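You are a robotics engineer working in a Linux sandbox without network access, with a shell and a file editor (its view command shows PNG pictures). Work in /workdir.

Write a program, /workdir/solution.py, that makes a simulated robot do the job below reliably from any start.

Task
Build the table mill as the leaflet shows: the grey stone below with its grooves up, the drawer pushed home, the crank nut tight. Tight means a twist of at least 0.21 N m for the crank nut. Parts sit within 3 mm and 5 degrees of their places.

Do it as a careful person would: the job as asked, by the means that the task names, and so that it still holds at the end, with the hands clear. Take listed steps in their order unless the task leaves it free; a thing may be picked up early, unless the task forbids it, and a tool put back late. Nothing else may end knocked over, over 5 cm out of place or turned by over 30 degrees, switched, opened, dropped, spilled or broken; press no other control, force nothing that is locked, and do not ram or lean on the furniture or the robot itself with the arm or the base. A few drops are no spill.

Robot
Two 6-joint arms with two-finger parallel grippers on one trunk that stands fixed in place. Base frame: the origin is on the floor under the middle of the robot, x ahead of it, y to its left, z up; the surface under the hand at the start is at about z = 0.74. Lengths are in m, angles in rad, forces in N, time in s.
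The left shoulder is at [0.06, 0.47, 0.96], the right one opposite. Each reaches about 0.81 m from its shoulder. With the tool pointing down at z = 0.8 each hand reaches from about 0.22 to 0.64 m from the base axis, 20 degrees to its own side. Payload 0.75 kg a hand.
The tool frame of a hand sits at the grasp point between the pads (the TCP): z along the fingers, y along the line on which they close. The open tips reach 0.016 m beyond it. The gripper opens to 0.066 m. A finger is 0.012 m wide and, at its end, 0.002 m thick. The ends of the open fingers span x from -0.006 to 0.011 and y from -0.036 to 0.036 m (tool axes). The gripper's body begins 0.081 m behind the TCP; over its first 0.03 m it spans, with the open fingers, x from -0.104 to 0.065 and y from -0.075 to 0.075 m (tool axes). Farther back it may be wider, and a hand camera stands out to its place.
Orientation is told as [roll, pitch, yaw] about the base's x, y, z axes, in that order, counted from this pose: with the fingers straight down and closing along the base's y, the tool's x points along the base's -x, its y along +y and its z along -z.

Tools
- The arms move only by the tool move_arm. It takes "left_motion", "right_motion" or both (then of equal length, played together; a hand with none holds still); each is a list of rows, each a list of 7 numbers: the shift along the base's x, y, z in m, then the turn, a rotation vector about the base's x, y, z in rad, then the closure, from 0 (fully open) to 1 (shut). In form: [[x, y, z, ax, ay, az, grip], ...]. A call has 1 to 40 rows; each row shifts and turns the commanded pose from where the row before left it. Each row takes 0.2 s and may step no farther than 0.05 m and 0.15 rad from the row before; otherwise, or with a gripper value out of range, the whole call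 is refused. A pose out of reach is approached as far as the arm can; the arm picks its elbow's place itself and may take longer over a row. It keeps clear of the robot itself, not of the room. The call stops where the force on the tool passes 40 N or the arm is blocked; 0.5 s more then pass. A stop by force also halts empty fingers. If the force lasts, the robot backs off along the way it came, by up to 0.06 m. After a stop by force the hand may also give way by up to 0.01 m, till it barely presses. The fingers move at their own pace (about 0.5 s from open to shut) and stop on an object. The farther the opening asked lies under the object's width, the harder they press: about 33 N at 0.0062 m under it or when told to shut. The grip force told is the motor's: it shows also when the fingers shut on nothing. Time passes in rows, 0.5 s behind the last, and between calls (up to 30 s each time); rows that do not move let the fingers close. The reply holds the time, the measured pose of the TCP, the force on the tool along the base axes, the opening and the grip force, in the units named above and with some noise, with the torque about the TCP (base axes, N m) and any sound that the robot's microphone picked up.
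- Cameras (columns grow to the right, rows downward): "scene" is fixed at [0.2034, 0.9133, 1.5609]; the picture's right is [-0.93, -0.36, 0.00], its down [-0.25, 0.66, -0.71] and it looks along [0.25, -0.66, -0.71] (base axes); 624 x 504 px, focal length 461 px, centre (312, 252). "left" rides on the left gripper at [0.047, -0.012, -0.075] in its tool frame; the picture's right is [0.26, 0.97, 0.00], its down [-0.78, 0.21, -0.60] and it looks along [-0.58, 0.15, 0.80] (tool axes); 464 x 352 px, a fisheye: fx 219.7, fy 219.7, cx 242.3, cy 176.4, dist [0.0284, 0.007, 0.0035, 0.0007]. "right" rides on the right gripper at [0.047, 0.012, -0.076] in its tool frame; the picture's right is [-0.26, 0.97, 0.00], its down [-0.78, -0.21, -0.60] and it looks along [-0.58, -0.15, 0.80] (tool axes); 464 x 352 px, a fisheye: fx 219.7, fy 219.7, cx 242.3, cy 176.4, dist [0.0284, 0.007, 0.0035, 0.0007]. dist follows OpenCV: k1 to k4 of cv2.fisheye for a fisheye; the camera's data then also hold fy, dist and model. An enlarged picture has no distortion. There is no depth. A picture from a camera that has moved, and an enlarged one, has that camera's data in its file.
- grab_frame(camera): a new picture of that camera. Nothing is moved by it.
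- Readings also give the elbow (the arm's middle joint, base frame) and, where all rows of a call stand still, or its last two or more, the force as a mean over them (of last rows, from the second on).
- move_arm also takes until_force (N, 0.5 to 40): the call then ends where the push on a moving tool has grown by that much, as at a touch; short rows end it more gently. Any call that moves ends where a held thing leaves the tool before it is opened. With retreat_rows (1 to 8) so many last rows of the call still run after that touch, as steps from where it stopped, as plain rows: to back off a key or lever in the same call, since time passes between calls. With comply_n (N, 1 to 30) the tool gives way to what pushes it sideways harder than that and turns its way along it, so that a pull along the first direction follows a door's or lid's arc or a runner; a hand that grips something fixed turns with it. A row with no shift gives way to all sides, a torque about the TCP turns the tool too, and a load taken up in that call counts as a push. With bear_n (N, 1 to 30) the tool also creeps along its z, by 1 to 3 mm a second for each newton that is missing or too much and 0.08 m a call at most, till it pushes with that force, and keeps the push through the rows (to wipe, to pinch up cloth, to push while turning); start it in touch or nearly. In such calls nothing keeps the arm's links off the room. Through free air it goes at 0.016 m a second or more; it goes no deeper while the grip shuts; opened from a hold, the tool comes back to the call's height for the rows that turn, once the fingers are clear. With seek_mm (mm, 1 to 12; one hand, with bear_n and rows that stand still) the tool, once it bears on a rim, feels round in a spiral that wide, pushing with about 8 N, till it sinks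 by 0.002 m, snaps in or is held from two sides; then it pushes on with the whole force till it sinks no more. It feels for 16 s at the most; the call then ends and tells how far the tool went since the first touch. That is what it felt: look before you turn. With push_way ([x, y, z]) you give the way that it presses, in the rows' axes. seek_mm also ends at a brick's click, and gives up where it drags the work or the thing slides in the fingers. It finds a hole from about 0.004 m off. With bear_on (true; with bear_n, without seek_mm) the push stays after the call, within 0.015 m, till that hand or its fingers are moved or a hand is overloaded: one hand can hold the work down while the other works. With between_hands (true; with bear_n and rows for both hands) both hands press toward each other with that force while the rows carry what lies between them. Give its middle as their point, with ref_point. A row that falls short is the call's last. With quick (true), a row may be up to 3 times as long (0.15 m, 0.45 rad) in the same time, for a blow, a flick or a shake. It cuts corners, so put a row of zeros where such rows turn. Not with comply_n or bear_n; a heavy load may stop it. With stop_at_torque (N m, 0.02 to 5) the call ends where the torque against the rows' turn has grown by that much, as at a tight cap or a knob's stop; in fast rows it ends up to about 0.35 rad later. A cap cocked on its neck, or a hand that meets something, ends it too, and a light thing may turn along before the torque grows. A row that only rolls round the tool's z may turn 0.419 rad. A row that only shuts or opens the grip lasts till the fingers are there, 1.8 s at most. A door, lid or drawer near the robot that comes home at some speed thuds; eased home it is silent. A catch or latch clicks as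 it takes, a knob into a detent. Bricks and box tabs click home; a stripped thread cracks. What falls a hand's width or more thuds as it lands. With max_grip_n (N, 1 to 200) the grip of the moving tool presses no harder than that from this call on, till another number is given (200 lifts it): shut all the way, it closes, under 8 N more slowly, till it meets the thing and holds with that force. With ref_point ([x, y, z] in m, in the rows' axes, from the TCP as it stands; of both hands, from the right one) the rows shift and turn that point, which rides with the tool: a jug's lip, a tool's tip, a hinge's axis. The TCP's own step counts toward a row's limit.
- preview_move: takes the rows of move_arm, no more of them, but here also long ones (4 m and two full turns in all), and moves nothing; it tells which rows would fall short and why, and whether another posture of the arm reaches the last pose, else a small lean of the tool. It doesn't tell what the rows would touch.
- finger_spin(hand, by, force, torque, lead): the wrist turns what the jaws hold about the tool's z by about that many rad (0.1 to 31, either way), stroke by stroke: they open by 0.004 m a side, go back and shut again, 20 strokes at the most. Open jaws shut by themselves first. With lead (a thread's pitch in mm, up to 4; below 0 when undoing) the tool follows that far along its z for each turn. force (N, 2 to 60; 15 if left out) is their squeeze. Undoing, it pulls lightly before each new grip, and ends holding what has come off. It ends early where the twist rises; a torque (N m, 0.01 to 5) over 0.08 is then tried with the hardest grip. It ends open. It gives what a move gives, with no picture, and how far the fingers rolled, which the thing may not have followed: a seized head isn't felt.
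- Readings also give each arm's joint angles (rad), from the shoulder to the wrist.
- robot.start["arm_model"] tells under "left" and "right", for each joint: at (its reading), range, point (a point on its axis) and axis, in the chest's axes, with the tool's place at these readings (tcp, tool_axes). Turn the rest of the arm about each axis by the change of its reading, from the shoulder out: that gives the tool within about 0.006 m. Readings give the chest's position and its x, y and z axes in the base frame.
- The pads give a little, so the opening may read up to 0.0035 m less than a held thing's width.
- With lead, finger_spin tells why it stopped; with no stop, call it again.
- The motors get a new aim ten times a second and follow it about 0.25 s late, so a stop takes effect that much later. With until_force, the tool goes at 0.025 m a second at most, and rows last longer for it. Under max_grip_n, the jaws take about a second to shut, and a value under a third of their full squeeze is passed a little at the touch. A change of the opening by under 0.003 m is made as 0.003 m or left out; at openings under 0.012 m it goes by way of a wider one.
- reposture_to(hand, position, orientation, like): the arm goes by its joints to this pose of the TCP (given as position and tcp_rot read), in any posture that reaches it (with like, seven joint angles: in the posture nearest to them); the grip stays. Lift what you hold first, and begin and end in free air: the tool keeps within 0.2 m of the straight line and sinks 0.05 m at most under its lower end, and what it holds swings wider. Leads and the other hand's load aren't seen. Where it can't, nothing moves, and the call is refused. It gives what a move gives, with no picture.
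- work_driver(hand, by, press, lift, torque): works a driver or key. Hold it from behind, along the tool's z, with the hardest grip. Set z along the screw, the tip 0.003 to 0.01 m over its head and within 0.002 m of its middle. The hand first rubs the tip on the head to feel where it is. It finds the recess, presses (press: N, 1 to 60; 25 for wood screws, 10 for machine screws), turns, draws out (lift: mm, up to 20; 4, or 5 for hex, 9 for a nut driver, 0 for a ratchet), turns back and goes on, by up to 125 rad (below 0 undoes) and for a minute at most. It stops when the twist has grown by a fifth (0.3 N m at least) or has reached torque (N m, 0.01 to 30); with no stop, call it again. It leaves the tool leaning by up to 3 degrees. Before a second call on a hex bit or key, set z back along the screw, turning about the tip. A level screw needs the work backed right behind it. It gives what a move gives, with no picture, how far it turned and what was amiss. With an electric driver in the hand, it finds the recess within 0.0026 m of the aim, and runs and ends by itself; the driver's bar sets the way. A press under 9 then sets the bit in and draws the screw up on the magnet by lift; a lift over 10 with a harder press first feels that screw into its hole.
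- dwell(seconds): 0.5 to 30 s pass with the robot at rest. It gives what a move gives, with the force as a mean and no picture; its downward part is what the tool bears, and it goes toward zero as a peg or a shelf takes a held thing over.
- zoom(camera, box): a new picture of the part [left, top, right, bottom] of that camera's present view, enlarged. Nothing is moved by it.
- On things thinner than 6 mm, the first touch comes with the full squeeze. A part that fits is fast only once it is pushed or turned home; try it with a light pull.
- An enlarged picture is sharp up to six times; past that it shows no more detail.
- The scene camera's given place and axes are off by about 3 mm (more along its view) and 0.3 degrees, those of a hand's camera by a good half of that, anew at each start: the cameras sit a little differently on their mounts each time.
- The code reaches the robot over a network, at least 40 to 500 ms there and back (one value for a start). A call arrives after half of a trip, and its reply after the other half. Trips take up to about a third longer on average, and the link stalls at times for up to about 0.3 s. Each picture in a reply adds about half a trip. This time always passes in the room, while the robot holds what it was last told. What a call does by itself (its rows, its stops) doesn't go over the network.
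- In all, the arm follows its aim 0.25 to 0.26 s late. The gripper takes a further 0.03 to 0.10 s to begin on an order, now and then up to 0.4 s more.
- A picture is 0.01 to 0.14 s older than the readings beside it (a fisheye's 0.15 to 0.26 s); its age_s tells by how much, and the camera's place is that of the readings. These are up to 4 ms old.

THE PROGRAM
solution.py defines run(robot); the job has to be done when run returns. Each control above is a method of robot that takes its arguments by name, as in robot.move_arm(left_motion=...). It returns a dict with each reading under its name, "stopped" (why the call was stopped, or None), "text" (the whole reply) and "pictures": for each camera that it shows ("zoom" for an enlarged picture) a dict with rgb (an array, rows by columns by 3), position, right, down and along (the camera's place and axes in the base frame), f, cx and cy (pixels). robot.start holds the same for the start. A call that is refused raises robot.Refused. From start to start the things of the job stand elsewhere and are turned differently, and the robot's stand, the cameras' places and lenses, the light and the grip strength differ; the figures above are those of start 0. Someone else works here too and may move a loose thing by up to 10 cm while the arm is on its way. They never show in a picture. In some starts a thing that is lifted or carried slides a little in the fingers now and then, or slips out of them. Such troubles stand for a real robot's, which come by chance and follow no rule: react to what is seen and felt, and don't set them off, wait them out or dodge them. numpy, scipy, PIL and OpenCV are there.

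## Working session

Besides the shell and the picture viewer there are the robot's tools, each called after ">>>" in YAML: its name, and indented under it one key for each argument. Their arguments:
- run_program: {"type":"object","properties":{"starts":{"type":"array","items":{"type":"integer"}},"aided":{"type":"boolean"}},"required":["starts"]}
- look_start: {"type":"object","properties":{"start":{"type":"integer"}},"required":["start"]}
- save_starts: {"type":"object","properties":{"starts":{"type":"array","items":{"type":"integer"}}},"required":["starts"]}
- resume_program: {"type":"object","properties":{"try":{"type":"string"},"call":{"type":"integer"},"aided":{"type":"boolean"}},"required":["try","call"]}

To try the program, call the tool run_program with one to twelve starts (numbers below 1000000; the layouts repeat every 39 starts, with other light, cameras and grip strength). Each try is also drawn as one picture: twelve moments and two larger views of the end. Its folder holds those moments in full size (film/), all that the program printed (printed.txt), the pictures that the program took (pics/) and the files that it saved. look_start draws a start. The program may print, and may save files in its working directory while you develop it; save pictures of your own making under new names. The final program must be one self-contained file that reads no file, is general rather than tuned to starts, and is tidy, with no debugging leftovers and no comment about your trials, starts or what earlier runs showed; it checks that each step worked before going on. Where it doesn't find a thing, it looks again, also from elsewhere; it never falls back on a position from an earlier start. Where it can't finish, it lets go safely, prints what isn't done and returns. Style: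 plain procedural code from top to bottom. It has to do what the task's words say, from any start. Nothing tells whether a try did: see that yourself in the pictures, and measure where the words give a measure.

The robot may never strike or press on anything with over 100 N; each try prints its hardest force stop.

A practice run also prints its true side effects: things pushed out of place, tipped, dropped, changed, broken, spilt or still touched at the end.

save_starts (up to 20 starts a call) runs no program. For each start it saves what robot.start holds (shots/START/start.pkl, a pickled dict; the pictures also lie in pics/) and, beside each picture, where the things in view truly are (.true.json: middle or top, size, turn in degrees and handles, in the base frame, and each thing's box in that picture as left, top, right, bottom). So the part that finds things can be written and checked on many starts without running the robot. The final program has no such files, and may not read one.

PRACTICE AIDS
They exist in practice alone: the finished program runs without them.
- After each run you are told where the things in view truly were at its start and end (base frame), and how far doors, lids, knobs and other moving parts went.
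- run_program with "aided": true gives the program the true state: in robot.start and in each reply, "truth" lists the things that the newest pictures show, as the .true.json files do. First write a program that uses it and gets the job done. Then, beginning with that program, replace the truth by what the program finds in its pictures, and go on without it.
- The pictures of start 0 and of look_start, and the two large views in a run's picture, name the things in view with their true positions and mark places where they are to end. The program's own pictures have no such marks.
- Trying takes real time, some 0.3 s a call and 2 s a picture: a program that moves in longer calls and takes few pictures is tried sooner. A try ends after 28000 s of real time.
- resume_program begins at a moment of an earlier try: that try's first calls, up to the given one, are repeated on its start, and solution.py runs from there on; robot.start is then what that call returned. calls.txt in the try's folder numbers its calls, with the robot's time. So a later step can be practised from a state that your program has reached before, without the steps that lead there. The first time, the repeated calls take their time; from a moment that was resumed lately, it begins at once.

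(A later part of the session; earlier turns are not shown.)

```bash
cd /workdir; cat src/40_arm.py src/50_look.py
```

```text
# ---------------------------------------------------------------- the arms

UPPER_ARM, FOREARM, HAND_LENGTH, ELBOW_BEND = 0.3058, 0.3000, 0.1997, 0.1960
LEAST_BEND = 0.27
FULL_OPENING = 0.066
TOOL_DOWN = np.diag([-1.0, 1.0, -1.0])
OTHER = dict(left='right', right='left')
JOINT_ENDS = np.array([[-3.0, -1.78, 0.45, -3.0, 0.03, -3.0], [3.0, 1.21, 3.05, 3.0, 2.18, 3.0]])
FRICTION = np.array([3.8, 11.0, 5.0, 2.5, 1.8, 3.0]) * 1e-3    # how far a joint trails its aim, rad
DROOP = np.array([[0, 48, 0, 0, 0, 0], [0, 20, 38, 54, 54, 0]]) * 1e-3    # per lever of elbow and of hand, rad / m
SPRING = 450                                                   # of the tool, up and down, N / m
PACE = 0.005                                                   # a row's step near things, m

# What separates the true tool from its reading: six joint offsets, a shift of the arm, a shift of the tool, and a
# remainder (shift, turn) that holds only near the present posture.
ERROR_SPREAD = np.r_[0.010, 0.015, 0.015, [0.04] * 3, [0.008] * 3, [0.002] * 3, [0.0009] * 3, [0.003] * 3]

ARM = {}       # hand -> what is known of that arm
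PLACE = {}     # name of a thing -> its pose
RIG = {}       # the robot, the scene camera, and how far the job has got


class Setback(Exception):
    """A step did not go as meant, and has to be planned anew."""


class Slip(Setback):
    """The fingers lost what they gripped."""


def pointing(az, tilt, roll):
    """The tool's axes with its fingers tilted from straight down toward that heading, and rolled; in degrees."""
    return rot_z(az * DEG) @ rot_y(-tilt * DEG) @ TOOL_DOWN @ rot_z(roll * DEG)


def chain(hand, q):
    """The tool's pose, and the joints' places and axes, at joint angles q."""
    shoulder = ARM[hand]['shoulder']
    waist = rot_z(q[0])
    elbow = shoulder + waist @ rot_y(q[1] + ELBOW_BEND)[:, 2] * UPPER_ARM
    forearm = waist @ rot_y(q[1] + q[2])
    wrist = elbow + forearm[:, 2] * FOREARM
    rolled = forearm @ rot_z(q[3])
    R = rolled @ rot_y(q[4]) @ rot_z(q[5])
    return (pose(wrist + R[:, 2] * HAND_LENGTH, R), np.array([shoulder, shoulder, elbow, wrist, wrist, wrist]),
            np.array([UP, waist[:, 1], waist[:, 1], forearm[:, 2], rolled[:, 1], R[:, 2]]))


def solve(hand, p, R, least_bend=0.0):
    """Joint angles for (arrays of) tool positions and orientations; out of reach, the arm is stretched that far."""
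    w = p - R[..., 2] * HAND_LENGTH - ARM[hand]['shoulder']
    waist = np.arctan2(w[..., 1], w[..., 0])
    cosine = ((w * w).sum(-1) - UPPER_ARM ** 2 - FOREARM ** 2) / (2 * UPPER_ARM * FOREARM)
    elbow = np.arccos(np.clip(cosine, -1, np.cos(least_bend)))
    upper = (np.arctan2(np.hypot(w[..., 0], w[..., 1]), w[..., 2])
             - np.arctan2(FOREARM * np.sin(elbow), UPPER_ARM + FOREARM * np.cos(elbow)))
    c, s = np.cos(waist)[..., None], np.sin(waist)[..., None]
    out, y = c * R[..., 0, :] + s * R[..., 1, :], c * R[..., 1, :] - s * R[..., 0, :]
    c, s = np.cos(upper + elbow)[..., None], np.sin(upper + elbow)[..., None]
    x, z = c * out - s * R[..., 2, :], s * out + c * R[..., 2, :]
    return np.stack([waist, upper - ELBOW_BEND, elbow + ELBOW_BEND, np.arctan2(y[..., 2], x[..., 2]),
                     np.arccos(np.clip(z[..., 2], -1, 1)), np.arctan2(z[..., 1], -z[..., 0])], -1)


def jacobian(hand, q, point):
    _, places, axes = chain(hand, q)
    return np.c_[np.cross(axes, point - places), axes].T


def droop(hand, q):
    """How far the joints give way under the arm's own weight."""
    T, places, axes = chain(hand, q)
    weights = np.array([places[2], apply(T, -HAND_LENGTH / 2 * UP)])
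    return (DROOP * np.cross(axes, weights[:, None] - places)[..., 2]).sum(0)


def tool_pose(hand, q=None):
    """Where the tool truly is when the joints read q."""
    error = ARM[hand]['error']
    T = chain(hand, (ARM[hand]['q'] if q is None else q) + error[:6])[0]
    return pose(T[:3, 3] + error[6:9] + T[:3, :3] @ error[9:12] + error[12:15], rot(error[15:]) @ T[:3, :3])


def joints_for(hand, T):
    """What the joints read when the tool is truly at T (one pose or an array of them)."""
    error = ARM[hand]['error']
    R = rot(-error[15:]) @ T[..., :3, :3]
    return solve(hand, T[..., :3, 3] - error[6:9] - R @ error[9:12] - error[12:15], R) - error[:6]


def hand_bodies(T, width, camera=True):
    fingers = [(m, T @ pose([0, side * width / 2, 0])) for side in (1, -1) for m in FINGER[side]]
    return fingers + [(PALM, T)] + [(CAMERA_MOUNT, T)] * camera


def link_bodies(hand, q):
    q = q + ARM[hand]['error'][:6]
    shoulder, elbow = chain(hand, q)[1][1:3] + ARM[hand]['error'][6:9]
    return [(UPPER_LINK, pose(shoulder, rot_z(q[0]) @ rot_y(q[1]))),
            (FORE_LINK, pose(elbow, rot_z(q[0]) @ rot_y(q[1] + q[2])))]


def arm_bodies(hand, q=None):
    q = ARM[hand]['q'] if q is None else q
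    return hand_bodies(tool_pose(hand, q), ARM[hand]['width']) + link_bodies(hand, q)


def carry_along(hand):
    if ARM[hand]['held']:
        PLACE[ARM[hand]['held']] = tool_pose(hand) @ ARM[hand]['in_hand']


def take_reading(hand, T):
    """Notes the tool's read pose. The error's remainder fades with the way that the arm has gone."""
    arm = ARM[hand]
    q = solve(hand, T[:3, 3], T[:3, :3])
    way = norm(q - arm['q'])
    keep = np.r_[np.ones(12), np.full(6, np.exp(-way / 0.7 - min(10 * way, 0.06)))]
    arm['error'] = arm['error'] * keep
    arm['doubt'] = arm['doubt'] * np.outer(keep, keep) + np.diag((1 - keep ** 2) * ERROR_SPREAD ** 2)
    arm['q'] = q
    carry_along(hand)


def read_pose(reply, hand):
    turn = Rotation.from_euler('xyz', reply[hand + '_tcp_rot']).as_matrix()
    return pose(reply[hand + '_position'], turn @ TOOL_DOWN)


def note(reply):
    for hand, arm in ARM.items():
        take_reading(hand, read_pose(reply, hand))
        arm['width'] = reply[hand + '_width']
        force = reply.get(hand + '_mean force', reply[hand + '_wrist_force'])
        arm['wrench'] = np.r_[force, reply[hand + '_ft_torque']]


def connect(robot):
    RIG.update(robot=robot, scene=picture(robot.start['pictures']['scene']), mounted=[], tight=False, lost={}, whim=0.0)
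    for hand in OTHER:
        T = read_pose(robot.start, hand)
        lens = picture(robot.start['pictures'][hand])
        ARM[hand] = dict(shoulder=np.add(robot.start['chest position'], robot.start['arm_model'][hand]['point'][1]),
                         error=np.zeros(18), doubt=np.diag(ERROR_SPREAD ** 2), slack=np.zeros(6), grip=0.0, held=None,
                         lens=lens, told_mount=inv(T) @ lens['T'], mount=inv(T) @ lens['T'])
        ARM[hand]['q'] = ARM[hand]['aim'] = solve(hand, T[:3, 3], T[:3, :3])
    note(robot.start)


# ---------------------------------------------------------------- moving

def stretch(hand, a, b):
    """About how far any point of the hand goes between two postures."""
    way = difference(chain(hand, a)[0], chain(hand, b)[0])
    return max(norm(way[:3]) + 0.12 * norm(way[3:]), 0.12 * np.abs(a - b).max())


def send(hand, aims, rest=0, **options):
    """Leads the motors' aim through these joint angles. Returns why the arm stopped early, if it did."""
    arm = ARM[hand]
    before = chain(hand, arm['aim'])[0]
    rows = []
    for aim in aims:
        T = chain(hand, aim)[0]
        aim = np.clip(solve(hand, T[:3, 3], T[:3, :3], LEAST_BEND) if aim[2] < 0.5 else aim, *JOINT_ENDS)
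        T = chain(hand, aim)[0]
        step = difference(T, before)
        count = int(max(norm(step[:3]) / 0.049, norm(step[3:]) / 0.148)) + 1
        rows += [[*(step / count).tolist(), arm['grip']]] * count
        before, arm['aim'] = T, aim
    rows += [[0, 0, 0, 0, 0, 0, arm['grip']]] * rest
    for first in range(0, len(rows), 40):
        reply = RIG['robot'].move_arm(**{hand + '_motion': rows[first:first + 40]}, **options)
        note(reply)
        if reply['stopped'] or 'out of reach' in reply['text']:
            arm.update(aim=arm['q'], slack=np.zeros(6))
            return reply['stopped'] or 'is at the end of its reach'
    return None


def halt_if(hand, stopped):
    if stopped:
        raise (Slip if 'left the tool' in stopped else Setback)(f'the {hand} arm {stopped.split(";")[0]}')


def follow(hand, path, rest=0, **options):
    """Takes the joints through the path, allowing for their friction and droop."""
    arm = ARM[hand]
    at, aim, aims = arm['q'], arm['aim'], []
    for q in path:
        step = q - at
        slack = np.clip(arm['slack'] + step * FRICTION / 0.0005, -FRICTION, FRICTION)
        aim = aim + step + slack - arm['slack'] + droop(hand, q) - droop(hand, at)
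        aims.append(aim)
        at, arm['slack'] = q, slack
    halt_if(hand, send(hand, aims, rest, **options))


def set_opening(hand, width, **options):
    ARM[hand]['grip'] = float(np.clip(1 - width / FULL_OPENING, 0, 1))
    send(hand, [], 1, **options)


def relax(hand, joints=1):
    """Takes the motors' aim to where the tool, as it stands, presses no more. joints: which of them yield."""
    arm = ARM[hand]
    send(hand, [arm['aim'] + joints * (arm['q'] + arm['sag'] - arm['aim'])], 1)
    arm['slack'] = arm['slack'] * (1 - joints)


def within_reach(hand, T, point):
    """The pose T, tipped about this point of the tool if that is needed to keep the elbow bent."""
    centre, wrist = apply(T, [point, -HAND_LENGTH * UP])
    lever = np.cross(wrist - centre, unit(ARM[hand]['shoulder'] - wrist))
    for angle in np.arange(0, 0.25, 0.004):
        tipped = twist(np.r_[0, 0, 0, angle * unit(lever)], centre) @ T
        if joints_for(hand, tipped)[2] > 0.56:
            break
    return tipped


def miss(hand, T, point=(0, 0, 0)):
    """Shift of a point of the tool, and turn, that are left to reach T."""
    return difference(T @ pose(point), tool_pose(hand) @ pose(point))


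def nudge(hand, T, point=(0, 0, 0), askew=0.022):
    """One short move that takes a point of the tool to where it is at T. The arm makes small turns inexactly, so
    unless the tool is more askew than that, the aim is only shifted, by what does best against the friction."""
    arm, left = ARM[hand], miss(hand, T, point)
    q, aim, slack = arm['q'], arm['aim'], arm['slack']
    if norm(left[3:]) > askew:
        follow(hand, np.linspace(q, joints_for(hand, T), int(norm(left[:3]) / PACE) + 2)[1:], 1)
        return
    aimed = chain(hand, aim)[0]
    effect = jacobian(hand, q, apply(chain(hand, q)[0], point))
    cause = np.linalg.inv(jacobian(hand, aim, aimed[:3, 3]))[:, :3]
    rng = np.random.default_rng(0)
    bands = FRICTION * rng.uniform(0.8, 1.3, (24, 6))
    slacks = bands * np.clip(1.1 * slack / FRICTION + 0.2 * rng.normal(size=(24, 6)), -1, 1)
    shift = left[:3]
    for spread in (6, 3, 1.5, 0.7, 0.3):
        shifts = shift + spread * MM * np.r_[np.zeros((1, 3)), rng.normal(size=(200, 3))]
        leads = slacks + (shifts @ cause.T)[:, None]
        misses = ((leads - np.clip(leads, -bands, bands)) @ effect.T - left) * [1, 1, 0.5, 0.02, 0.02, 0.02]
        shift = shifts[(misses ** 2).sum((1, 2)).argmin()]
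    shares = np.linspace(0, 1, int(norm(left[:3]) / PACE) + 2)[1:, None]
    halt_if(hand, send(hand, [solve(hand, p, aimed[:3, :3]) for p in aimed[:3, 3] + shares * shift], 1))
    moved, asked = arm['q'] - q, arm['aim'] - aim
    arm['slack'] = np.where((moved * asked > 0) & (np.abs(moved) > 0.005), np.sign(moved) * FRICTION,
                            np.clip(slack + asked - moved, -FRICTION, FRICTION))


def settle(hand, T, within=1.0 * MM, point=(0, 0, 0), tries=6, askew=0.022):
    """Brings the tool to T, so that this point of it is right to within that much sideways."""
    for _ in range(tries):
        left = miss(hand, T, point)
        if norm(left[3:]) < askew and norm(left[:3] * [1, 1, 0.4]) < within:
            return
        nudge(hand, T, point, askew)


def slide(hand, T, stride=0.012, push=4.0, point=(0, 0, 0), askew=0.035):
    """Moves a point of the tool straight to where it is at T, stride by stride, unless something holds it back with
    about that force. Returns how much of the way is left."""
    way = miss(hand, T, point)[:3]
    length, direction = norm(way), unit(way)
    done, behind = 0.0, 0.0
    for _ in range(int(length / stride) + 14):
        goal = min(done + stride, length)
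        nudge(hand, shifted(T, (goal - length) * direction), point, askew)
        before, done = done, length - miss(hand, T, point)[:3] @ direction
        behind = behind + goal - done if done - before < 0.6 * (goal - before) else 0.0
        if done > length - 1.2 * MM or behind * SPRING > push:
            break
    return length - done


# ---------------------------------------------------------------- looking

FIXTURES = ('base', 'mat', 'rack', 'block')


def kind(name):
    return name.rstrip('1234')


def bodies_of(names):
    return [(MESH[kind(name)], PLACE[name]) for name in names]


def all_but(*names):
    return bodies_of(name for name in PLACE if name not in names)


def holder(name):
    return next((hand for hand, arm in ARM.items() if arm['held'] == name), None)


def forget(name):
    RIG['lost'][name] = PLACE.pop(name)


def middle(name):
    return apply(PLACE[name], MESH[kind(name)]['centre'])


def robot_in_view(camera):
    """The robot's bodies that can hide something from that camera."""
    found = [(PEDESTAL, pose(arm['shoulder'])) for arm in ARM.values()]
    for hand, arm in ARM.items():
        found += hand_bodies(tool_pose(hand), arm['width'], False) if hand == camera else arm_bodies(hand)
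    return found


def lens_of(camera):
    """A stand-in for the picture that the camera would take now."""
    if camera == 'scene':
        return RIG['scene']
    return dict(ARM[camera]['lens'], T=tool_pose(camera) @ ARM[camera]['mount'])


def snap(camera, target=None, radius=0.0):
    """A new picture, enlarged round the target if one is given. None if the target is out of view."""
    if target is None:
        pic = picture(RIG['robot'].grab_frame(camera=camera)['pictures'][camera])
    else:
        lens = lens_of(camera)
        size = np.array(lens['valid'].shape[::-1])
        if not in_view(lens, target):
            return None
        u = project(lens, target)
        half = np.maximum(radius / norm(target - lens['T'][:3, 3]) * lens['f'] * size / size[1], size / 12)
        frame = np.r_[np.maximum(u - half, 0), np.minimum(u + half, size)]
        pic = picture(RIG['robot'].zoom(camera=camera, box=frame.tolist())['pictures']['zoom'])
    if camera != 'scene':
        take_reading(camera, pic['T'] @ inv(ARM[camera]['told_mount']))
    pic.update(T=lens_of(camera)['T'], camera=camera, robot=robot_in_view(camera))
    return pic


def calibrate(pic, unsure=()):
    """Finds from the things at rest where a hand's camera truly was, and so the errors of its arm."""
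    hand, arm = pic['camera'], ARM[pic['camera']]
    unsure = [name for name in PLACE if name in unsure or holder(name)]
    T = tool_pose(hand)
    at = T[:3, 3]
    J = np.c_[jacobian(hand, arm['q'] + arm['error'][:6], at - arm['error'][6:9]), np.eye(6, 3),
              np.r_[T[:3, :3], np.zeros((3, 3))], np.eye(6)]
    C = J @ arm['doubt'] @ J.T
    prior = np.linalg.cholesky(C)
    fit = align([pic], all_but(*unsure), bodies_of(unsure), at, prior, enough=0.42)
    if fit['score'] < 0.25 or fit['support'] < 20:
        return False
    gain, info = arm['doubt'] @ J.T, fit['info'] / 3
    arm['error'] = arm['error'] - gain @ np.linalg.solve(C, prior @ fit['z'])
    arm['doubt'] = arm['doubt'] - gain @ np.linalg.solve(np.eye(6) + info @ C, info) @ gain.T
    arm['doubt'] = (arm['doubt'] + arm['doubt'].T) / 2
    carry_along(hand)
    pic.update(T=lens_of(hand)['T'], robot=robot_in_view(hand))
    return True


def calibrate_mount(hand, shots):
    """Finds from the fingertips how the camera sits on the hand. shots: pairs of picture and opening."""
    mount = ARM[hand]['mount']
    for width in sorted({round(w, 3) for _, w in shots}, reverse=True):
        pics = [dict(pic, T=mount, robot=[]) for pic, w in shots if round(w, 3) == width]
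        tips = hand_bodies(np.eye(4), width)[0:4:2]
        fit = align(pics, tips, [], mount[:3, 3], spread_of(1.8 * MM, 0.003))
        if fit['score'] > 0.3:
            mount = inv(fit['motion']) @ mount
    ARM[hand]['mount'] = mount


def share_seen(camera, name):
    """How much of the thing nothing hides from that camera."""
    lens = lens_of(camera)
    points = apply(PLACE[name], dots(MESH[kind(name)], 6 * MM))
    covered = hidden(lens['T'][:3, 3], points, all_but(name) + robot_in_view(camera))
    return np.mean(~covered & in_view(lens, points))


def views(name, hand, cameras=()):
    """Pictures of a thing from the hand at work, if any, and, enlarged, from those other cameras that see it."""
    pics = []
    if hand:
        pics.append(snap(hand))
        calibrate(pics[0], [name])
    for camera in cameras:
        if share_seen(camera, name) > 0.15:
            pic = snap(camera, middle(name), MESH[kind(name)]['radius'] + 0.045)
            if pic and (camera == 'scene' or calibrate(pic, [name])):
                pics.append(pic)
    return pics


def check_base():
    """Sees how far the base, with what is on it, has slid. Returns whether it was made out."""
    names = ['base'] + RIG['mounted']
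    pic = snap('scene', apply(PLACE['base'], [-0.02, -0.03, 0.05]), 0.16)
    for widen in (1, 4, 12):
        fit = align([pic], bodies_of(names), all_but(*names), PLACE['base'][:3, 3],
                    widen * spread_of([3 * MM, 3 * MM, 0], [0, 0, 0.015]), enough=0.5)
        if fit['score'] > 0.45 and fit['count'] > 150:
            PLACE.update({name: fit['motion'] @ PLACE[name] for name in names})
            return True
    return False


def fitted(name, T, pics, prior, centre, enough):
    """The thing's best pose near T, and how well the pictures bear it out."""
    fit = align(pics, [(MESH[kind(name)], T)], all_but(name), centre, prior, enough)
    return fit['score'] * min(fit['count'] / 30, 1), fit['motion'] @ T


def facing(name, T, pics):
    """The pose T; for the drawer, which looks alike from both ends, turned round if its knob is seen so."""
    def knob_seen(X):
        fit = refine(pics, [(MESH['knob'], X)], all_but('drawer') + [(MESH['drawer'], X)], X[:3, 3],
                     spread_of(0.3 * MM, 0), np.zeros(6), (1.2,))
        return fit['support'] - 0.25 * fit['count']

    turned, margin = T @ pose([13.6 * MM, 0, 0], HALF_TURN), 8 if holder(name) else 2
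    return turned if name == 'drawer' and knob_seen(turned) > knob_seen(T) + margin else T


def measure(name, pics, prior, centre=None, enough=0.66, motions=()):
    """Fits a thing to the pictures, and notes its new pose if it agrees with them. Where it agrees poorly, the fit
    is tried again farther afield, also after each of the motions; but only a held thing may turn up far away."""
    centre = middle(name) if centre is None else centre
    score, T = fitted(name, PLACE[name], pics, prior, centre, enough)
    if score < 0.5:
        far = max((fitted(name, motion @ PLACE[name], pics, 4 * prior, centre, 1) for motion in (np.eye(4), *motions)),
                  key=lambda f: f[0])
        way = norm(apply(far[1], MESH[kind(name)]['centre']) - middle(name))
        if far[0] > max(score + 0.06, 0.45) and (holder(name) or way < 0.014):
            score, T = far
    if score < 0.36:
        return False
    PLACE[name] = facing(name, T, pics) if len(pics) > 1 else T
    if holder(name):
        ARM[holder(name)]['in_hand'] = inv(tool_pose(holder(name))) @ PLACE[name]
    return True


def confirm(name, hand, cameras, prior):
    """Measures a thing that ought to be there; if those cameras don't make it out, with the others alone."""
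    if not (measure(name, views(name, hand, cameras), prior)
            or measure(name, views(name, None, [OTHER[hand], 'scene']), prior)):
        if not holder(name):
            forget(name)
        raise Setback(f'the {kind(name)} is not where it should be')
```

```bash
cd /workdir; cat src/20_models.py; cat dev/hooks.py
```

```text
# ---------------------------------------------------------------- the kit

TABLE_TOP = 0.740
MAT_TOP = 0.752
QUARTERS = [rot_z(k * np.pi / 2) for k in range(4)]
HALF_TURN = QUARTERS[2]
LEG_HOLES = [(68, -68), (68, 68), (-68, 68), (-68, -68)]
STUD = (0, -140)


def nut_solid():
    a = np.arange(36) * np.pi / 18
    lobes = 13.9 + 1.15 * np.cos(6 * a)
    rings = [(8.8, 0), (8.8, 6.7), (lobes, 6.7), (lobes, 17.8), (4.6, 17.8), (4.6, 0)]
    return skin([np.c_[r * np.cos(a), r * np.sin(a), a * 0 + z] for r, z in rings], 'brass', True)


def frame_solids():
    half = [box(-80, 80, 57, 79, 0, 12, 'maple'), box(26, 38, -57, 57, 0, 12, 'maple'),
            box(-26, 26, 26, 38, 0, 12, 'maple'), hole(68, 68, 12, 6), hole(-68, 68, 12, 6)]
    return half + [placed(s, HALF_TURN) for s in half]


KNOB = placed(lathe([(4.3, 25), (6, 31), (7, 37.5), (4.3, 38.8)], 'brass', 16), rot_y(-np.pi / 2), (0, 0, 17.8))
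MESH = dict(
    base=mesh(box(-85, 85, -85, 85, 44, 60, 'oak'), box(-85, 85, -174.5, 85, 0, 8, 'oak'),
              box(-83, 83, 27.7, 83, 8, 44, 'oak'), box(-83, 83, -83, -27.7, 8, 44, 'oak'),
              box(-31.7, 31.7, -171.3, -85, 8, 60, 'oak'), box(-155, -85, -40, 40, 0, 8, 'oak'),
              box(-154, -85, 27.5, 37, 8, 15.3, 'walnut', 3), box(-154, -85, -37, -27.5, 8, 15.3, 'walnut', 3),
              *[hole(x, y, 60, 5.5) for x, y in LEG_HOLES],
              *[placed(box(64, 76, -18, 18, 60, 68, 'walnut', 3), R) for R in QUARTERS],
              lathe([(13.5, 60), (13.5, 65), (11.4, 68), (7, 68), (5.3, 66), (5.3, 60)], 'brass', hollow=True),
              lathe([(14, 60), (14, 66)], 'brass', at=STUD), lathe([(4, 66), (4, 97), (2.8, 98)], 'steel', 16, STUD)),
    mat=mesh(box(-245, 105, -515, 425, -12, 0, 'mat')),
    rack=mesh(box(-17, 17, -92, 92, 0, 14, 'walnut')),
    block=mesh(box(-17, 17, -17, 17, 0, 24.6, 'oak')),
    drawer=mesh(skin([rectangle(-25.2, 38.8, -26, 26, z, inset) for z, inset in ((0, 0), (32, 0), (32, 4), (3, 4))],
                     'maple'), KNOB),
    knob=mesh(KNOB),
    bed=mesh(lathe([(50, 0), (50, 9), (50, 17.4), (50, 24), (14.2, 24), (14.2, 0)],
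                   ['grey', 'iron'] + ['grey'] * 4, 40, hollow=True)),
    spindle=mesh(lathe([(3.5, 0), (5, 2), (5, 62), (3.5, 64)], 'steel', 16)),
    rynd=mesh(lathe([(24, 0), (24, 2), (16, 2), (16, 11), (13.5, 14), (5.5, 14), (5.5, 0)], 'iron', hollow=True)),
    runner=mesh(lathe([(50, 0), (50, 11.2), (50, 21.6), (50, 30), (16.5, 30), (16.5, 0)],
                      ['cream', 'iron'] + ['cream'] * 4, 40, hollow=True)),
    case=mesh(lathe([(63, 0), (63, 74), (26, 74), (26, 64), (56, 64), (56, 0)], 'maple', 8, hollow=True),
              *[lathe([(63.8, z), (63.8, z + 5.5), (62, z + 5.5), (62, z)], 'brass', 8, hollow=True)
                for z in (14.5, 52.5)]),
    damsel=mesh(lathe([(9.4, 0), (9.4, 12), (6.8, 16), (6.8, 28.4), (8.9, 30), (8.9, 53), (7, 55)], 'brass', 16)),
    leg=mesh(lathe([(3, 0), (5, 3), (5, 15), (8.9, 15), (8.9, 24), (8.3, 26), (8.3, 104), (8.9, 106),
                    (8.9, 115), (5, 115), (5, 127), (3, 130)], 'walnut', 16)),
    frame=mesh(*frame_solids()),
    hopper=mesh(lathe([(22, 0), (25, 4), (25, 14), (32, 14), (32, 18), (29, 18), (48, 56), (48, 72), (44, 72),
                       (44, 56), (8, 7), (8, 0)], 'walnut', 4, hollow=True)),
    lid=mesh(box(-49, 49, -49, 49, 7.5, 11.6, 'maple'), box(-40, 40, -40, 40, 0, 7.5, 'maple'),
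             lathe([(8.9, 11.6), (8.9, 28), (6, 31)], 'walnut', 16)),
    crank=mesh(lathe([(13, 0), (13, 14), (4.6, 14), (4.6, 0)], 'iron', hollow=True),
               box(10, 59, -6.6, 6.6, 0.5, 8, 'iron'),
               prism([(-10, 7.5), (-37.6, 18.4), (-43.6, 0), (-37.6, -18.4), (-10, -7.5)], 0.5, 13.7, 'iron'),
               lathe([(7.8, 8), (7.8, 43), (5.3, 46)], 'red', 16, (53, 0))),
    nut=mesh(nut_solid()))

# The leaflet's order. For each part: its seat on the base (mm), and the heights over the seat (mm) at which it is
# free of everything and at which its fit begins. The drawer's seat is on its runners, the nut's on top of its thread.
STEPS = dict(drawer=((-127, 0, 8), 8, 8), bed=((0, 0, 60), 8, 8), spindle=((0, 0, 44), 40, 24),
             rynd=((0, 0, 84), 24, 24), runner=((0, 0, 86), 22, 12), case=((0, 0, 60), 64, 8),
             damsel=((0, 0, 98), 36, 10),
             **{f'leg{k + 1}': ((x, y, 45), 15, 15) for k, (x, y) in enumerate(LEG_HOLES)},
             frame=((0, 0, 160), 15, 15), hopper=((0, 0, 158), 17, 14), crank=((*STUD, 66), 32, 32),
             lid=((0, 0, 223), 8, 8), nut=((*STUD, 87.5), 10.5, 10.5))
DRAWER_HOME = (-58, 0, 8)
NUT_HOME = (*STUD, 80)

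# What a part is slipped onto where that has some play: the things, and the height of their tips (mm).
BEARERS = dict(rynd=(['spindle'], 64), runner=(['rynd'], 14), damsel=(['spindle'], 64),
               frame=(['leg1', 'leg2', 'leg3', 'leg4'], 130))

# For each kind of part: how far out its fit reaches (mm), and how far askew it may go in and be let go (rad).
FITS = dict(drawer=(30, 0.04), bed=(14, 0.04), spindle=(5, 0.025), rynd=(6, 0.04), runner=(16, 0.04), case=(60, 0.04),
            damsel=(9, 0.025), leg=(9, 0.018), frame=(96, 0.016), hopper=(25, 0.04), crank=(5, 0.03), lid=(40, 0.04),
            nut=(5, 0.04))
SLIM = ('spindle', 'damsel', 'leg')
HEAVY = ('bed', 'runner', 'case')

# In how many turns about its upright axis a part looks the same; ROUND stands for any.
ROUND = 24
FOLD = dict(drawer=1, bed=ROUND, spindle=ROUND, rynd=ROUND, runner=ROUND, case=8, damsel=ROUND, leg=ROUND, frame=2,
            hopper=4, lid=4, crank=1, nut=6)

# Where the fingers may pinch a part: the middle, the heading of the closing line in degrees (None: upright), the
# width, how far the tips reach past the middle, and a cost for the less firm holds.
PINCHES = dict(
    drawer=[((x, 0, 25), 90, 52, 6, 0.1) for x in (-14, 7, 28)]
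    + [((x, y, 26), 90, 4, 6, 0.3) for x in (-5, 18) for y in (-24, 24)]
    + [((x, 0, 28), 0, 4, 5, 0.5) for x in (-23.2, 36.8)],
    bed=[((0, 32, 22), 90, 39, 11, 0)],
    spindle=[((0, 0, z), 90, 10, depth, cost) for z, depth, cost in ((54, 7, 0), (44, 7, 0.2), (50, 2, 1))],
    rynd=[((0, 0, 10), 90, 32, 4.5, 0)],
    runner=[((0, 33, 28), 90, 36, 9, 0)],
    case=[((0, 44.5, 71), 90, 38, 8.5, 0)],
    damsel=[((0, 0, z), 90, 18, depth, cost)
            for z, depth, cost in ((47, 7, 0), (38, 7, 0.3), (7, 7, 0.5), (46, 4, 0.6), (45, 2, 1.3), (6, 3, 1.3))],
    leg=[((0, 0, z), 90, 17, 9, 0) for z in (35, 50, 65, 80, 95)] + [((0, 0, z), 90, 17, 4, 0.8) for z in (55, 75)],
    frame=[((x, 68, 7), 90, 22, 5, abs(x) / 100) for x in (-52, 0, 52)]
    + [((32, y, 7), 0, 12, 5, abs(y) / 150) for y in (-44, 0, 44)] + [((0, 32, 7), 90, 12, 5, 0)],
    hopper=[((x, 46, 65), 90, 4, 6, abs(x) / 50) for x in (-20, 0, 20)] + [((0, 0, 7), 90, 50, 6, 0.3)],
    lid=[((0, 0, 22), a, 18, 6, 0) for a in range(0, 90, 15)],
    crank=[((0, 0, 9), a, 26, 6, 0) for a in (60, 75, 90, 105, 120)] + [((-33, 0, 8), 90, 33, 5, 1.5)]
    + [((24, 0, 5), 90, 13, 3, 1.0)] + [((53, 0, 30), a, 16, 8, 1 + 2 * np.sin(a * DEG)) for a in range(0, 180, 15)],
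    nut=[((0, 0, 13), 90, 26, 5, 0)])


# ---------------------------------------------------------------- the robot's shape

def finger_meshes(side):
    """A finger's end, whose edges are known exactly, and the rest of it."""
    flip = np.diag([1, side, 1])
    joint = rectangle(-17.6, 16.8, 4.4, 21.8, -28)
    end = mesh(placed(skin([joint, rectangle(-1.6, 8.5, -0.1, 1, 16)], 'hand'), flip), grain=2)
    lengthwise = (end['V'][end['E']][:, :, 2] > -20 * MM).any(1)
    end.update({key: end[key][lengthwise] for key in ('E', 'sides', 'drawn')})
    rest = [rectangle(-22, 22, 6, 27, -85), rectangle(-28, 29, 6, 27, -56), rectangle(-24, 29, 5, 27, -43), joint]
    return end, mesh(placed(skin(rest, 'hand'), flip), grain=6)


FINGER = {side: finger_meshes(side) for side in (1, -1)}
PALM = mesh(prism([(-24, -76), (20, -76), (28, 0), (20, 76), (-24, 76), (-38, 0)], -105, -74, 'hand'),
            box(-36, 28, -28, 28, -225, -105, 'hand'),
            placed(prism([(-117, -122), (-76, -145), (-36, -137), (-36, -110), (-104, -89)], -26, 26, 'hand'),
                   rot_x(np.pi / 2)), grain=10)
CAMERA_MOUNT = mesh(box(22, 65, -24, 24, -88, -70, 'hand'), grain=7)
UPPER_LINK = mesh(box(-25, 25, -26, 26, 0, 255, 'hand'), box(-25, 85, -57, 57, 255, 325, 'hand'), grain=20)
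FORE_LINK = mesh(box(-30, 32, -57, 57, -20, 55, 'hand'), box(-28, 30, -34, 34, 55, 322, 'hand'), grain=20)
PEDESTAL = mesh(lathe([(105, -220), (105, -60), (60, -60), (60, 40)], 'hand', 8), grain=20)


# ---- development hooks
import os, sys, time, pickle, copy, traceback
os.makedirs('dbg', exist_ok=True)
np.set_printoptions(precision=1, suppress=True, linewidth=200)
cv2.setNumThreads(1)
DEV = dict(n=0, t=0.0, log=open('log.txt', 'w'), depth=0, k=0, cpu=time.process_time())
def fmt(x): return '[' + ' '.join(f'{v:.1f}'.replace('-0.0', '0').replace('.0', '') for v in x) + ']' if isinstance(x, np.ndarray) and x.ndim == 1 else str(x)
def log(*a):
    DEV['log'].write(f"[{DEV['n']} {DEV['t']:.0f} {time.process_time() - DEV['cpu']:.0f}]" + ' ' * DEV['depth'] + ' ' + ' '.join(' '.join(map(fmt, a)).split()) + '\n'); DEV['log'].flush()
class Proxy:
    def __init__(s, r): s.r = r; s.start = r.start; s.Refused = r.Refused
    def __getattr__(s, name):
        f = getattr(s.r, name)
        def call(**k):
            r = f(**k); DEV['n'] += 1; DEV['t'] = r.get('t', DEV['t'])
            if name not in ('grab_frame', 'zoom'):
                DEV['g'] = max(r['left_gripper_force'], r['right_gripper_force'])
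                extra = [l for l in r['text'].split('\n') if l and not l.startswith(('t:', 'left_', 'right_', 'chest')) and 'joints allow' not in l and 'stops so far' not in l]
                if extra or r['stopped']: log('REPLY', r['stopped'], extra)
            if DEV.get('until', 1e9) < DEV['t']: raise RuntimeError('time')
            return r
        return call
def traced(name, show=None, state=False):
    f = globals()[name]
    def g(*a, **k):
        if state: save_state(name)
        log('>', name, *[x for x in a if isinstance(x, (str, float, int))]); DEV['depth'] += 1
        try: r = f(*a, **k)
        except Setback as e: log('! Setback', e); raise
        finally: DEV['depth'] -= 1
        if show: log('<', name, show(r, *a, **k))
        return r
    globals()[name] = g
def flat(t): return [y for x in t for y in flat(x)] if isinstance(t, tuple) else [t]
def quiet(name, show):
    f = globals()[name]
    def g(*a, **k):
        n = DEV['n']; r = f(*a, **k); log(name, f"({DEV['n'] - n})", *flat(show(r, *a, **k))); return r
    globals()[name] = g
def save_state(tag):
    rig = {k: v for k, v in RIG.items() if k not in ('robot', 'scene')}
    slim = lambda p: {k: v for k, v in p.items() if k in ('T', 'f', 'dist', 'c', 'valid', 'robot') and k != 'robot'}
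    pickle.dump(dict(ARM={h: dict(a, lens=slim(a['lens'])) for h, a in ARM.items()}, PLACE=PLACE, RIG=dict(rig, scene=slim(RIG['scene']))), open(f"dbg/state_{DEV['n']}.pkl", 'wb'))
def overlay(pic, bodies, others, tag, crop=None):
    im = np.clip(255 * (pic['rgb'] / 255) ** 0.8, 0, 255).astype(np.uint8)
    im = cv2.resize(im, None, fx=2, fy=2, interpolation=cv2.INTER_CUBIC)
    for B, O, col in ((others, bodies, (0, 200, 255)), (bodies, others, (0, 255, 0))):
        if B:
            u = ((project(pic, outline(pic, B, O, gap=2, most=1500)[0]) + .5) * 2).astype(int)
            ok = (u[:, 0] >= 0) & (u[:, 1] >= 0) & (u[:, 0] < im.shape[1]) & (u[:, 1] < im.shape[0]); im[u[ok, 1], u[ok, 0]] = col
    if pic.get('camera') != 'scene': im = im[::-1, ::-1]
    cv2.imwrite(f"dbg/{DEV['n']:04d}_{tag}_{pic.get('camera')}.jpg", im[..., ::-1], [1, 85])
_picture = picture
def picture(d): return dict(_picture(d), rgb=d['rgb'])
_align = align
def align(*a, **k):
    DEV['fit'] = _align(*a, **k); return DEV['fit']
_measure = measure
def measure(name, pics, prior, *a, **k):
    T0 = PLACE[name]; c = MESH[kind(name)]['centre']; r = _measure(name, pics, prior, *a, **k); T = PLACE[name]
    each = [refine([p], [(MESH[kind(name)], T)], all_but(name), apply(T0, c), prior * 1e-3, np.zeros(prior.shape[1]), (1,), 300) for p in pics]
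    score = sum(e['support'] for e in each) / max(1, sum(e['count'] for e in each))
    log('measure', name, r, f"score {score:.2f}", ' '.join(f"{p['camera'][0]}:{e['score']:.2f}/{e['count']}" for p, e in list(zip(pics, each))[:4]), 'moved', difference(T @ pose(c), T0 @ pose(c)) * 1e3)
    if DRAW or not r or score < 0.52:
        for p in pics[:3]: overlay(p, [(MESH[kind(name)], T)], all_but(name), name)
    if name in STEPS and norm((T - seat_of(name))[:2, 3]) < 0.01: log('  OFF', name, difference(T, seat_of(name))[:5] * 1e3, 'yaw', round(np.degrees(wrap(heading((inv(seat_of(name)) @ T)[:3, 0]), 2 * np.pi / FOLD[kind(name)])), 1), holder(name) or 'free')
    return r
_calibrate = calibrate
def calibrate(pic, *a):
    h = pic['camera']; T0 = tool_pose(h); r = _calibrate(pic, *a); f = DEV['fit']
    log('calibrate', h, r, f"score {f['score']:.2f}/{f['count']}", difference(tool_pose(h), T0) * 1e3, 'r', ARM[h]['error'][12:] * 1e3)
    if not r: overlay(pic, all_but(), [], 'cal')
    return r
_send = send
def send(hand, aims, rest=0, **o):
    r = _send(hand, aims, rest, **o); a = ARM[hand]
    print(hand, a['held'], *np.r_[a['q'], a['aim'], a['slack'], a['wrench'], a['width']].round(4), file=DEV.setdefault('j', open('joints.txt', 'a')), flush=True)
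    return r
def tilt_of(T): return round(np.degrees(np.arccos(-T[2, 2])))
DRAW = False
quiet('settle', lambda r, h, T, within=0, point=(0, 0, 0), *a, **k: (h, miss(h, T, point) * 1e3))
quiet('slide', lambda r, h, T, stride=0, push=0, point=(0, 0, 0), *a, **k: (h, f'left {r * 1e3:.1f}', miss(h, T, point) * 1e3, ARM[h]['wrench'][:3]))
quiet('travel', lambda r, h, T: (h, miss(h, T, (0, 0, 0)) * 1e3))
quiet('relax', lambda r, h, *a: (h, ARM[h]['wrench'][:3]))
quiet('set_opening', lambda r, h, w, **k: (h, f"{w * 1e3:.1f} -> {ARM[h]['width'] * 1e3:.1f}"))
quiet('calibrate_mount', lambda r, h, s: (h, difference(ARM[h]['mount'], ARM[h]['told_mount']) * 1e3, DEV['fit']['score']))
quiet('plan_fetching', lambda r, name, *a: (name, round(r[0], 1), r[1] and (r[1]['hand'], 'tilt', tilt_of(PLACE[name] @ r[1]['G']), 'camz', round((PLACE[name] @ r[1]['G'])[2, 0], 2), 'w', round(r[1]['width'] * 1e3, 1), 'at', r[1]['G'][:3, 3] * 1e3)))
_check_base = check_base
def check_base():
    T = PLACE['base']; r = _check_base(); log('check_base', f"{DEV['fit']['score']:.2f}/{DEV['fit']['count']}", difference(PLACE['base'], T)[[0, 1, 5]] * 1e3); return r
_accept = accept
def accept(found, least=0.4):
    _accept(found, least)
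    for name in sorted({f[2] for f in found}):
        if name not in PLACE or max(f[0] for f in found if f[2] == name) < 0.5: log('finds', name, name in PLACE, *[f"{s:.2f}@{(apply(T, MESH[kind(name)]['centre'])[:2] * 1e3).round()}" for s, T, n in sorted(found, key=lambda f: -f[0]) if n == name][:5])
for _n in ('survey', 'take', 'hand_over', 'set_down', 'push_drawer', 'tighten', 'take_stock', 'put_away'): traced(_n, state=_n != 'survey')
quiet('all_in_place', lambda r: r)
quiet('plan_strokes', lambda r: (r[0], 'tilt', tilt_of(r[1]), 'az', round(np.degrees(heading(r[1][:3, 2]))), 'camz', round(r[1][2, 0], 2)))
_follow = follow
def follow(hand, path, rest=0, **o):
    _follow(hand, path, rest, **o); a = ARM[hand]
    if rest == 2: log('swing', len(path), 'az', round(np.degrees(heading(tool_pose(hand)[:3, 2]))), 'TZ', round((a['wrench'][3:] + np.cross((tool_pose(hand) - PLACE['nut'])[:3, 3], a['wrench'][:3]))[2], 2), 'w', round(a['width'] * 1e3, 1), 'g', DEV.get('g'), (tool_pose(hand) - PLACE['nut'])[:3, 3] * 1e3, a['wrench'][:3])
traced('mount', state=True)
_print = print
def print(*a, **k):
    if 'file' not in k: log('PRINT', *a)
    _print(*a, **k)
QUIET = True
_run = run
def run(robot):
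    try: (main if 'main' in globals() else _run)(Proxy(robot))
    except Exception: log(traceback.format_exc()); _print(traceback.format_exc()[-300:])
    import resource; save_state('end'); log('END', 'MB', resource.getrusage(0).ru_maxrss // 1024)
def restore(robot, path):
    s = pickle.load(open(path, 'rb')); ARM.update(s['ARM']); PLACE.update(s['PLACE']); RIG.update(mounted=[], lost={}, whim=0.0); RIG.update(s['RIG'], robot=robot); DEV['n'] = int(path.split('_')[-1][:-4])
```

```bash
cd /workdir; for s in 67 69; do echo == $s; grep -n "crank\|> tighten\|PRINT" runs/047_start$s/log.txt | cut -c1-170 | tail -40; done
```

```text
== 67
45:[33 97 44]  measure crank True score 0.69 s:0.68/221 s:0.70/188 s:0.69/236 l:0.66/129 moved [0 -0.1 -0.1 -1.9 -0.2 -0.3]
881:[974 1300 242] > mount crank
883:[976 1300 243]  plan_fetching (0) crank 4.8 left tilt 45 camz 0.7 w 15.0 at [51.1 -7.2 33.9]
884:[976 1300 243]  > take crank 0.045
887:[979 1313 244]   measure crank True score 0.68 l:0.67/94 s:0.68/300 moved [-0.2 0.5 0.5 8.2 0.5 1.3]
891:[984 1319 244]   measure crank True score 0.62 l:0.62/115 moved [0.3 0.2 -0.2 2.6 -1 -1.9]
898:[995 1331 245]   measure crank True score 0.66 l:0.62/120 s:0.68/300 moved [-0.6 -0.2 0 -11.6 -10.8 10.2]
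904:[1002 1358 250]   measure crank True score 0.49 l:0.56/120 r:0.43/104 s:0.47/94 moved [0.1 0.3 0.1 -13.8 -18 -2.5]
905:[1002 1358 250]   OFF crank [-0.3 0.5 61.8 -14.4 -16] yaw -0.4 left
910:[1009 1365 253]   measure crank True score 0.50 l:0.59/118 r:0.42/95 s:0.49/96 moved [-0.5 0.1 0 0.5 7.2 8]
911:[1009 1365 253]   OFF crank [-1.7 3.4 41.8 2 8.6] yaw 0.5 left
918:[1018 1375 255]   measure crank True score 0.50 l:0.56/119 r:0.37/105 s:0.62/58 moved [0.6 0.1 0.1 -8.6 -1.2 -14.3]
919:[1018 1375 255]   OFF crank [-0.2 0.9 22 -15.5 -0.5] yaw -0.4 left
925:[1028 1386 258]   measure crank True score 0.49 l:0.53/124 r:0.44/118 s:0.51/87 moved [1.2 -0.4 -0.1 -3.5 -3.7 -19.5]
926:[1028 1386 258]   OFF crank [0.2 0.6 0.7 0.5 0.4] yaw -1.7 left
933:[1041 1401 260]   measure crank True score 0.48 l:0.63/90 r:0.43/159 s:0.46/141 moved [-0.2 2.3 0.6 -3 -0.5 0.7]
934:[1041 1401 260]   OFF crank [0.4 0.6 0.6 -5.8 -1.5] yaw -1.7 free
1036:[1150 1529 279] > tighten
1306:[1394 2003 294] PRINT The mill is built and its nut is tight.
== 69
1570:[1611 2691 823]   measure crank False score 0.00 moved [0 0 0 0 0 0]
1574:[1615 2696 823]   ! Setback the crank is not where it should be
1575:[1615 2696 823]  ! Setback the crank is not where it should be
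1576:[1615 2696 823] PRINT Trying anew: the crank is not where it should be.
1581:[1628 2709 830]  finds crank False 0.14@[728. 440.] 0.14@[731. 440.] 0.10@[715. 603.] 0.10@[282. 109.] 0.09@[290. 114.]
1582:[1628 2709 830]  finds crank False 0.14@[728. 440.] 0.14@[731. 440.] 0.10@[715. 603.] 0.10@[282. 109.] 0.09@[290. 114.]
1584:[1630 2721 831]  finds crank False 0.28@[ 717. -142.] 0.16@[571. 17.] 0.09@[532. 19.] 0.08@[565. 21.] 0.08@[613. 50.]
1585:[1630 2721 837]  finds crank False 0.28@[ 717. -142.] 0.28@[ 717. -142.] 0.16@[571. 17.] 0.09@[532. 19.] 0.08@[565. 21.]
1587:[1632 2733 839]  finds crank False 0.28@[ 717. -142.] 0.09@[ 599. -427.] 0.07@[ 706. -242.] 0.06@[ 720. -194.] 0.05@[ 716. -155.]
1588:[1632 2733 850]  finds crank False 0.28@[ 717. -142.] 0.28@[ 717. -142.] 0.18@[ 709. -212.] 0.09@[ 599. -427.] 0.07@[ 706. -242.]
1590:[1634 2750 852]  finds crank False 0.18@[ 717. -142.] 0.17@[290. 81.] 0.16@[287. 121.] 0.15@[283. 113.] 0.14@[283. 86.]
1591:[1634 2750 861]  finds crank False 0.33@[224. -71.] 0.29@[223. -71.] 0.18@[ 717. -142.] 0.17@[290. 81.] 0.16@[287. 121.]
1593:[1636 2766 864]  finds crank False 0.19@[725. 285.] 0.16@[728. 394.] 0.15@[723. 311.] 0.15@[728. 392.] 0.14@[718. 371.]
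1594:[1636 2766 870]  finds crank False 0.19@[725. 285.] 0.16@[728. 394.] 0.15@[723. 311.] 0.15@[728. 392.] 0.14@[718. 371.]
1596:[1638 2778 872]  finds crank False 0.17@[ 239. -226.] 0.17@[ 242. -191.] 0.17@[ 241. -241.] 0.15@[ 244. -241.] 0.14@[ 338. -219.]
1597:[1638 2778 881]  finds crank False 0.26@[ 353. -199.] 0.17@[ 239. -226.] 0.17@[ 242. -191.] 0.17@[ 241. -241.] 0.15@[ 244. -241.]
1599:[1640 2793 884]  finds crank False 0.20@[289. 149.] 0.18@[290. 184.] 0.18@[290. 115.] 0.18@[288. 148.] 0.18@[288. 112.]
1600:[1640 2793 894]  finds crank False 0.20@[289. 149.] 0.18@[290. 184.] 0.18@[290. 115.] 0.18@[288. 148.] 0.18@[288. 112.]
1602:[1642 2814 897]  finds crank False 0.22@[687. 560.] 0.21@[692. 510.] 0.19@[705. 507.] 0.17@[731. 440.] 0.17@[728. 440.]
1603:[1642 2814 906]  finds crank False 0.22@[687. 560.] 0.21@[692. 510.] 0.19@[705. 507.] 0.17@[731. 440.] 0.17@[728. 440.]
1605:[1644 2829 909]  finds crank False 0.12@[238. 411.] 0.11@[234. 460.] 0.11@[238. 460.] 0.10@[230. 512.] 0.09@[232. 509.]
1606:[1644 2829 920]  finds crank False 0.21@[296. 538.] 0.12@[238. 411.] 0.11@[234. 460.] 0.11@[238. 460.] 0.10@[230. 512.]
1607:[1644 2829 920]  finds crank True 0.33@[224. -71.] 0.29@[223. -71.] 0.28@[ 717. -142.] 0.28@[ 717. -142.] 0.28@[ 717. -142.]
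1608:[1644 2829 920] > mount crank
1610:[1646 2829 923]  plan_fetching (0) crank 9.2 right tilt 34 camz 0.34 w 25.5 at [7.4 0 1.8]
1611:[1646 2829 923]  > take crank 0.045
1614:[1648 2854 924]   measure crank True score 0.37 r:0.37/184 moved [5 4.2 0 -223.5 208.2 67.5]
1618:[1651 2858 924]   ! Setback the crank has moved
1619:[1651 2858 924]  ! Setback the crank has moved
1620:[1651 2858 924] PRINT Trying anew: the crank has moved.
1626:[1667 2873 928]  measure crank True score 0.49 s:0.46/231 s:0.51/200 s:0.51/168 moved [-4 -7.5 -6 338.7 -226.1 -7.9]
1627:[1667 2873 928] > mount crank
1629:[1669 2873 930]  plan_fetching (0) crank 9.5 right tilt 41 camz 0.39 w 25.6 at [6.4 0 0.9]
1630:[1669 2873 930]  > take crank 0.045
1633:[1675 2910 933]   measure crank False score 0.21 r:0.06/232 s:0.32/300 moved [0 0 0 0 0 0]
1635:[1677 2910 934]   measure crank False score 0.21 l:0.07/264 s:0.32/300 moved [0 0 0 0 0 0]
1639:[1680 2916 934]   ! Setback the crank is not where it should be
1640:[1680 2916 934]  ! Setback the crank is not where it should be
1641:[1680 2916 934] PRINT Trying anew: the crank is not where it should be.
1644:[1682 2922 934] PRINT Not done: crank.
```

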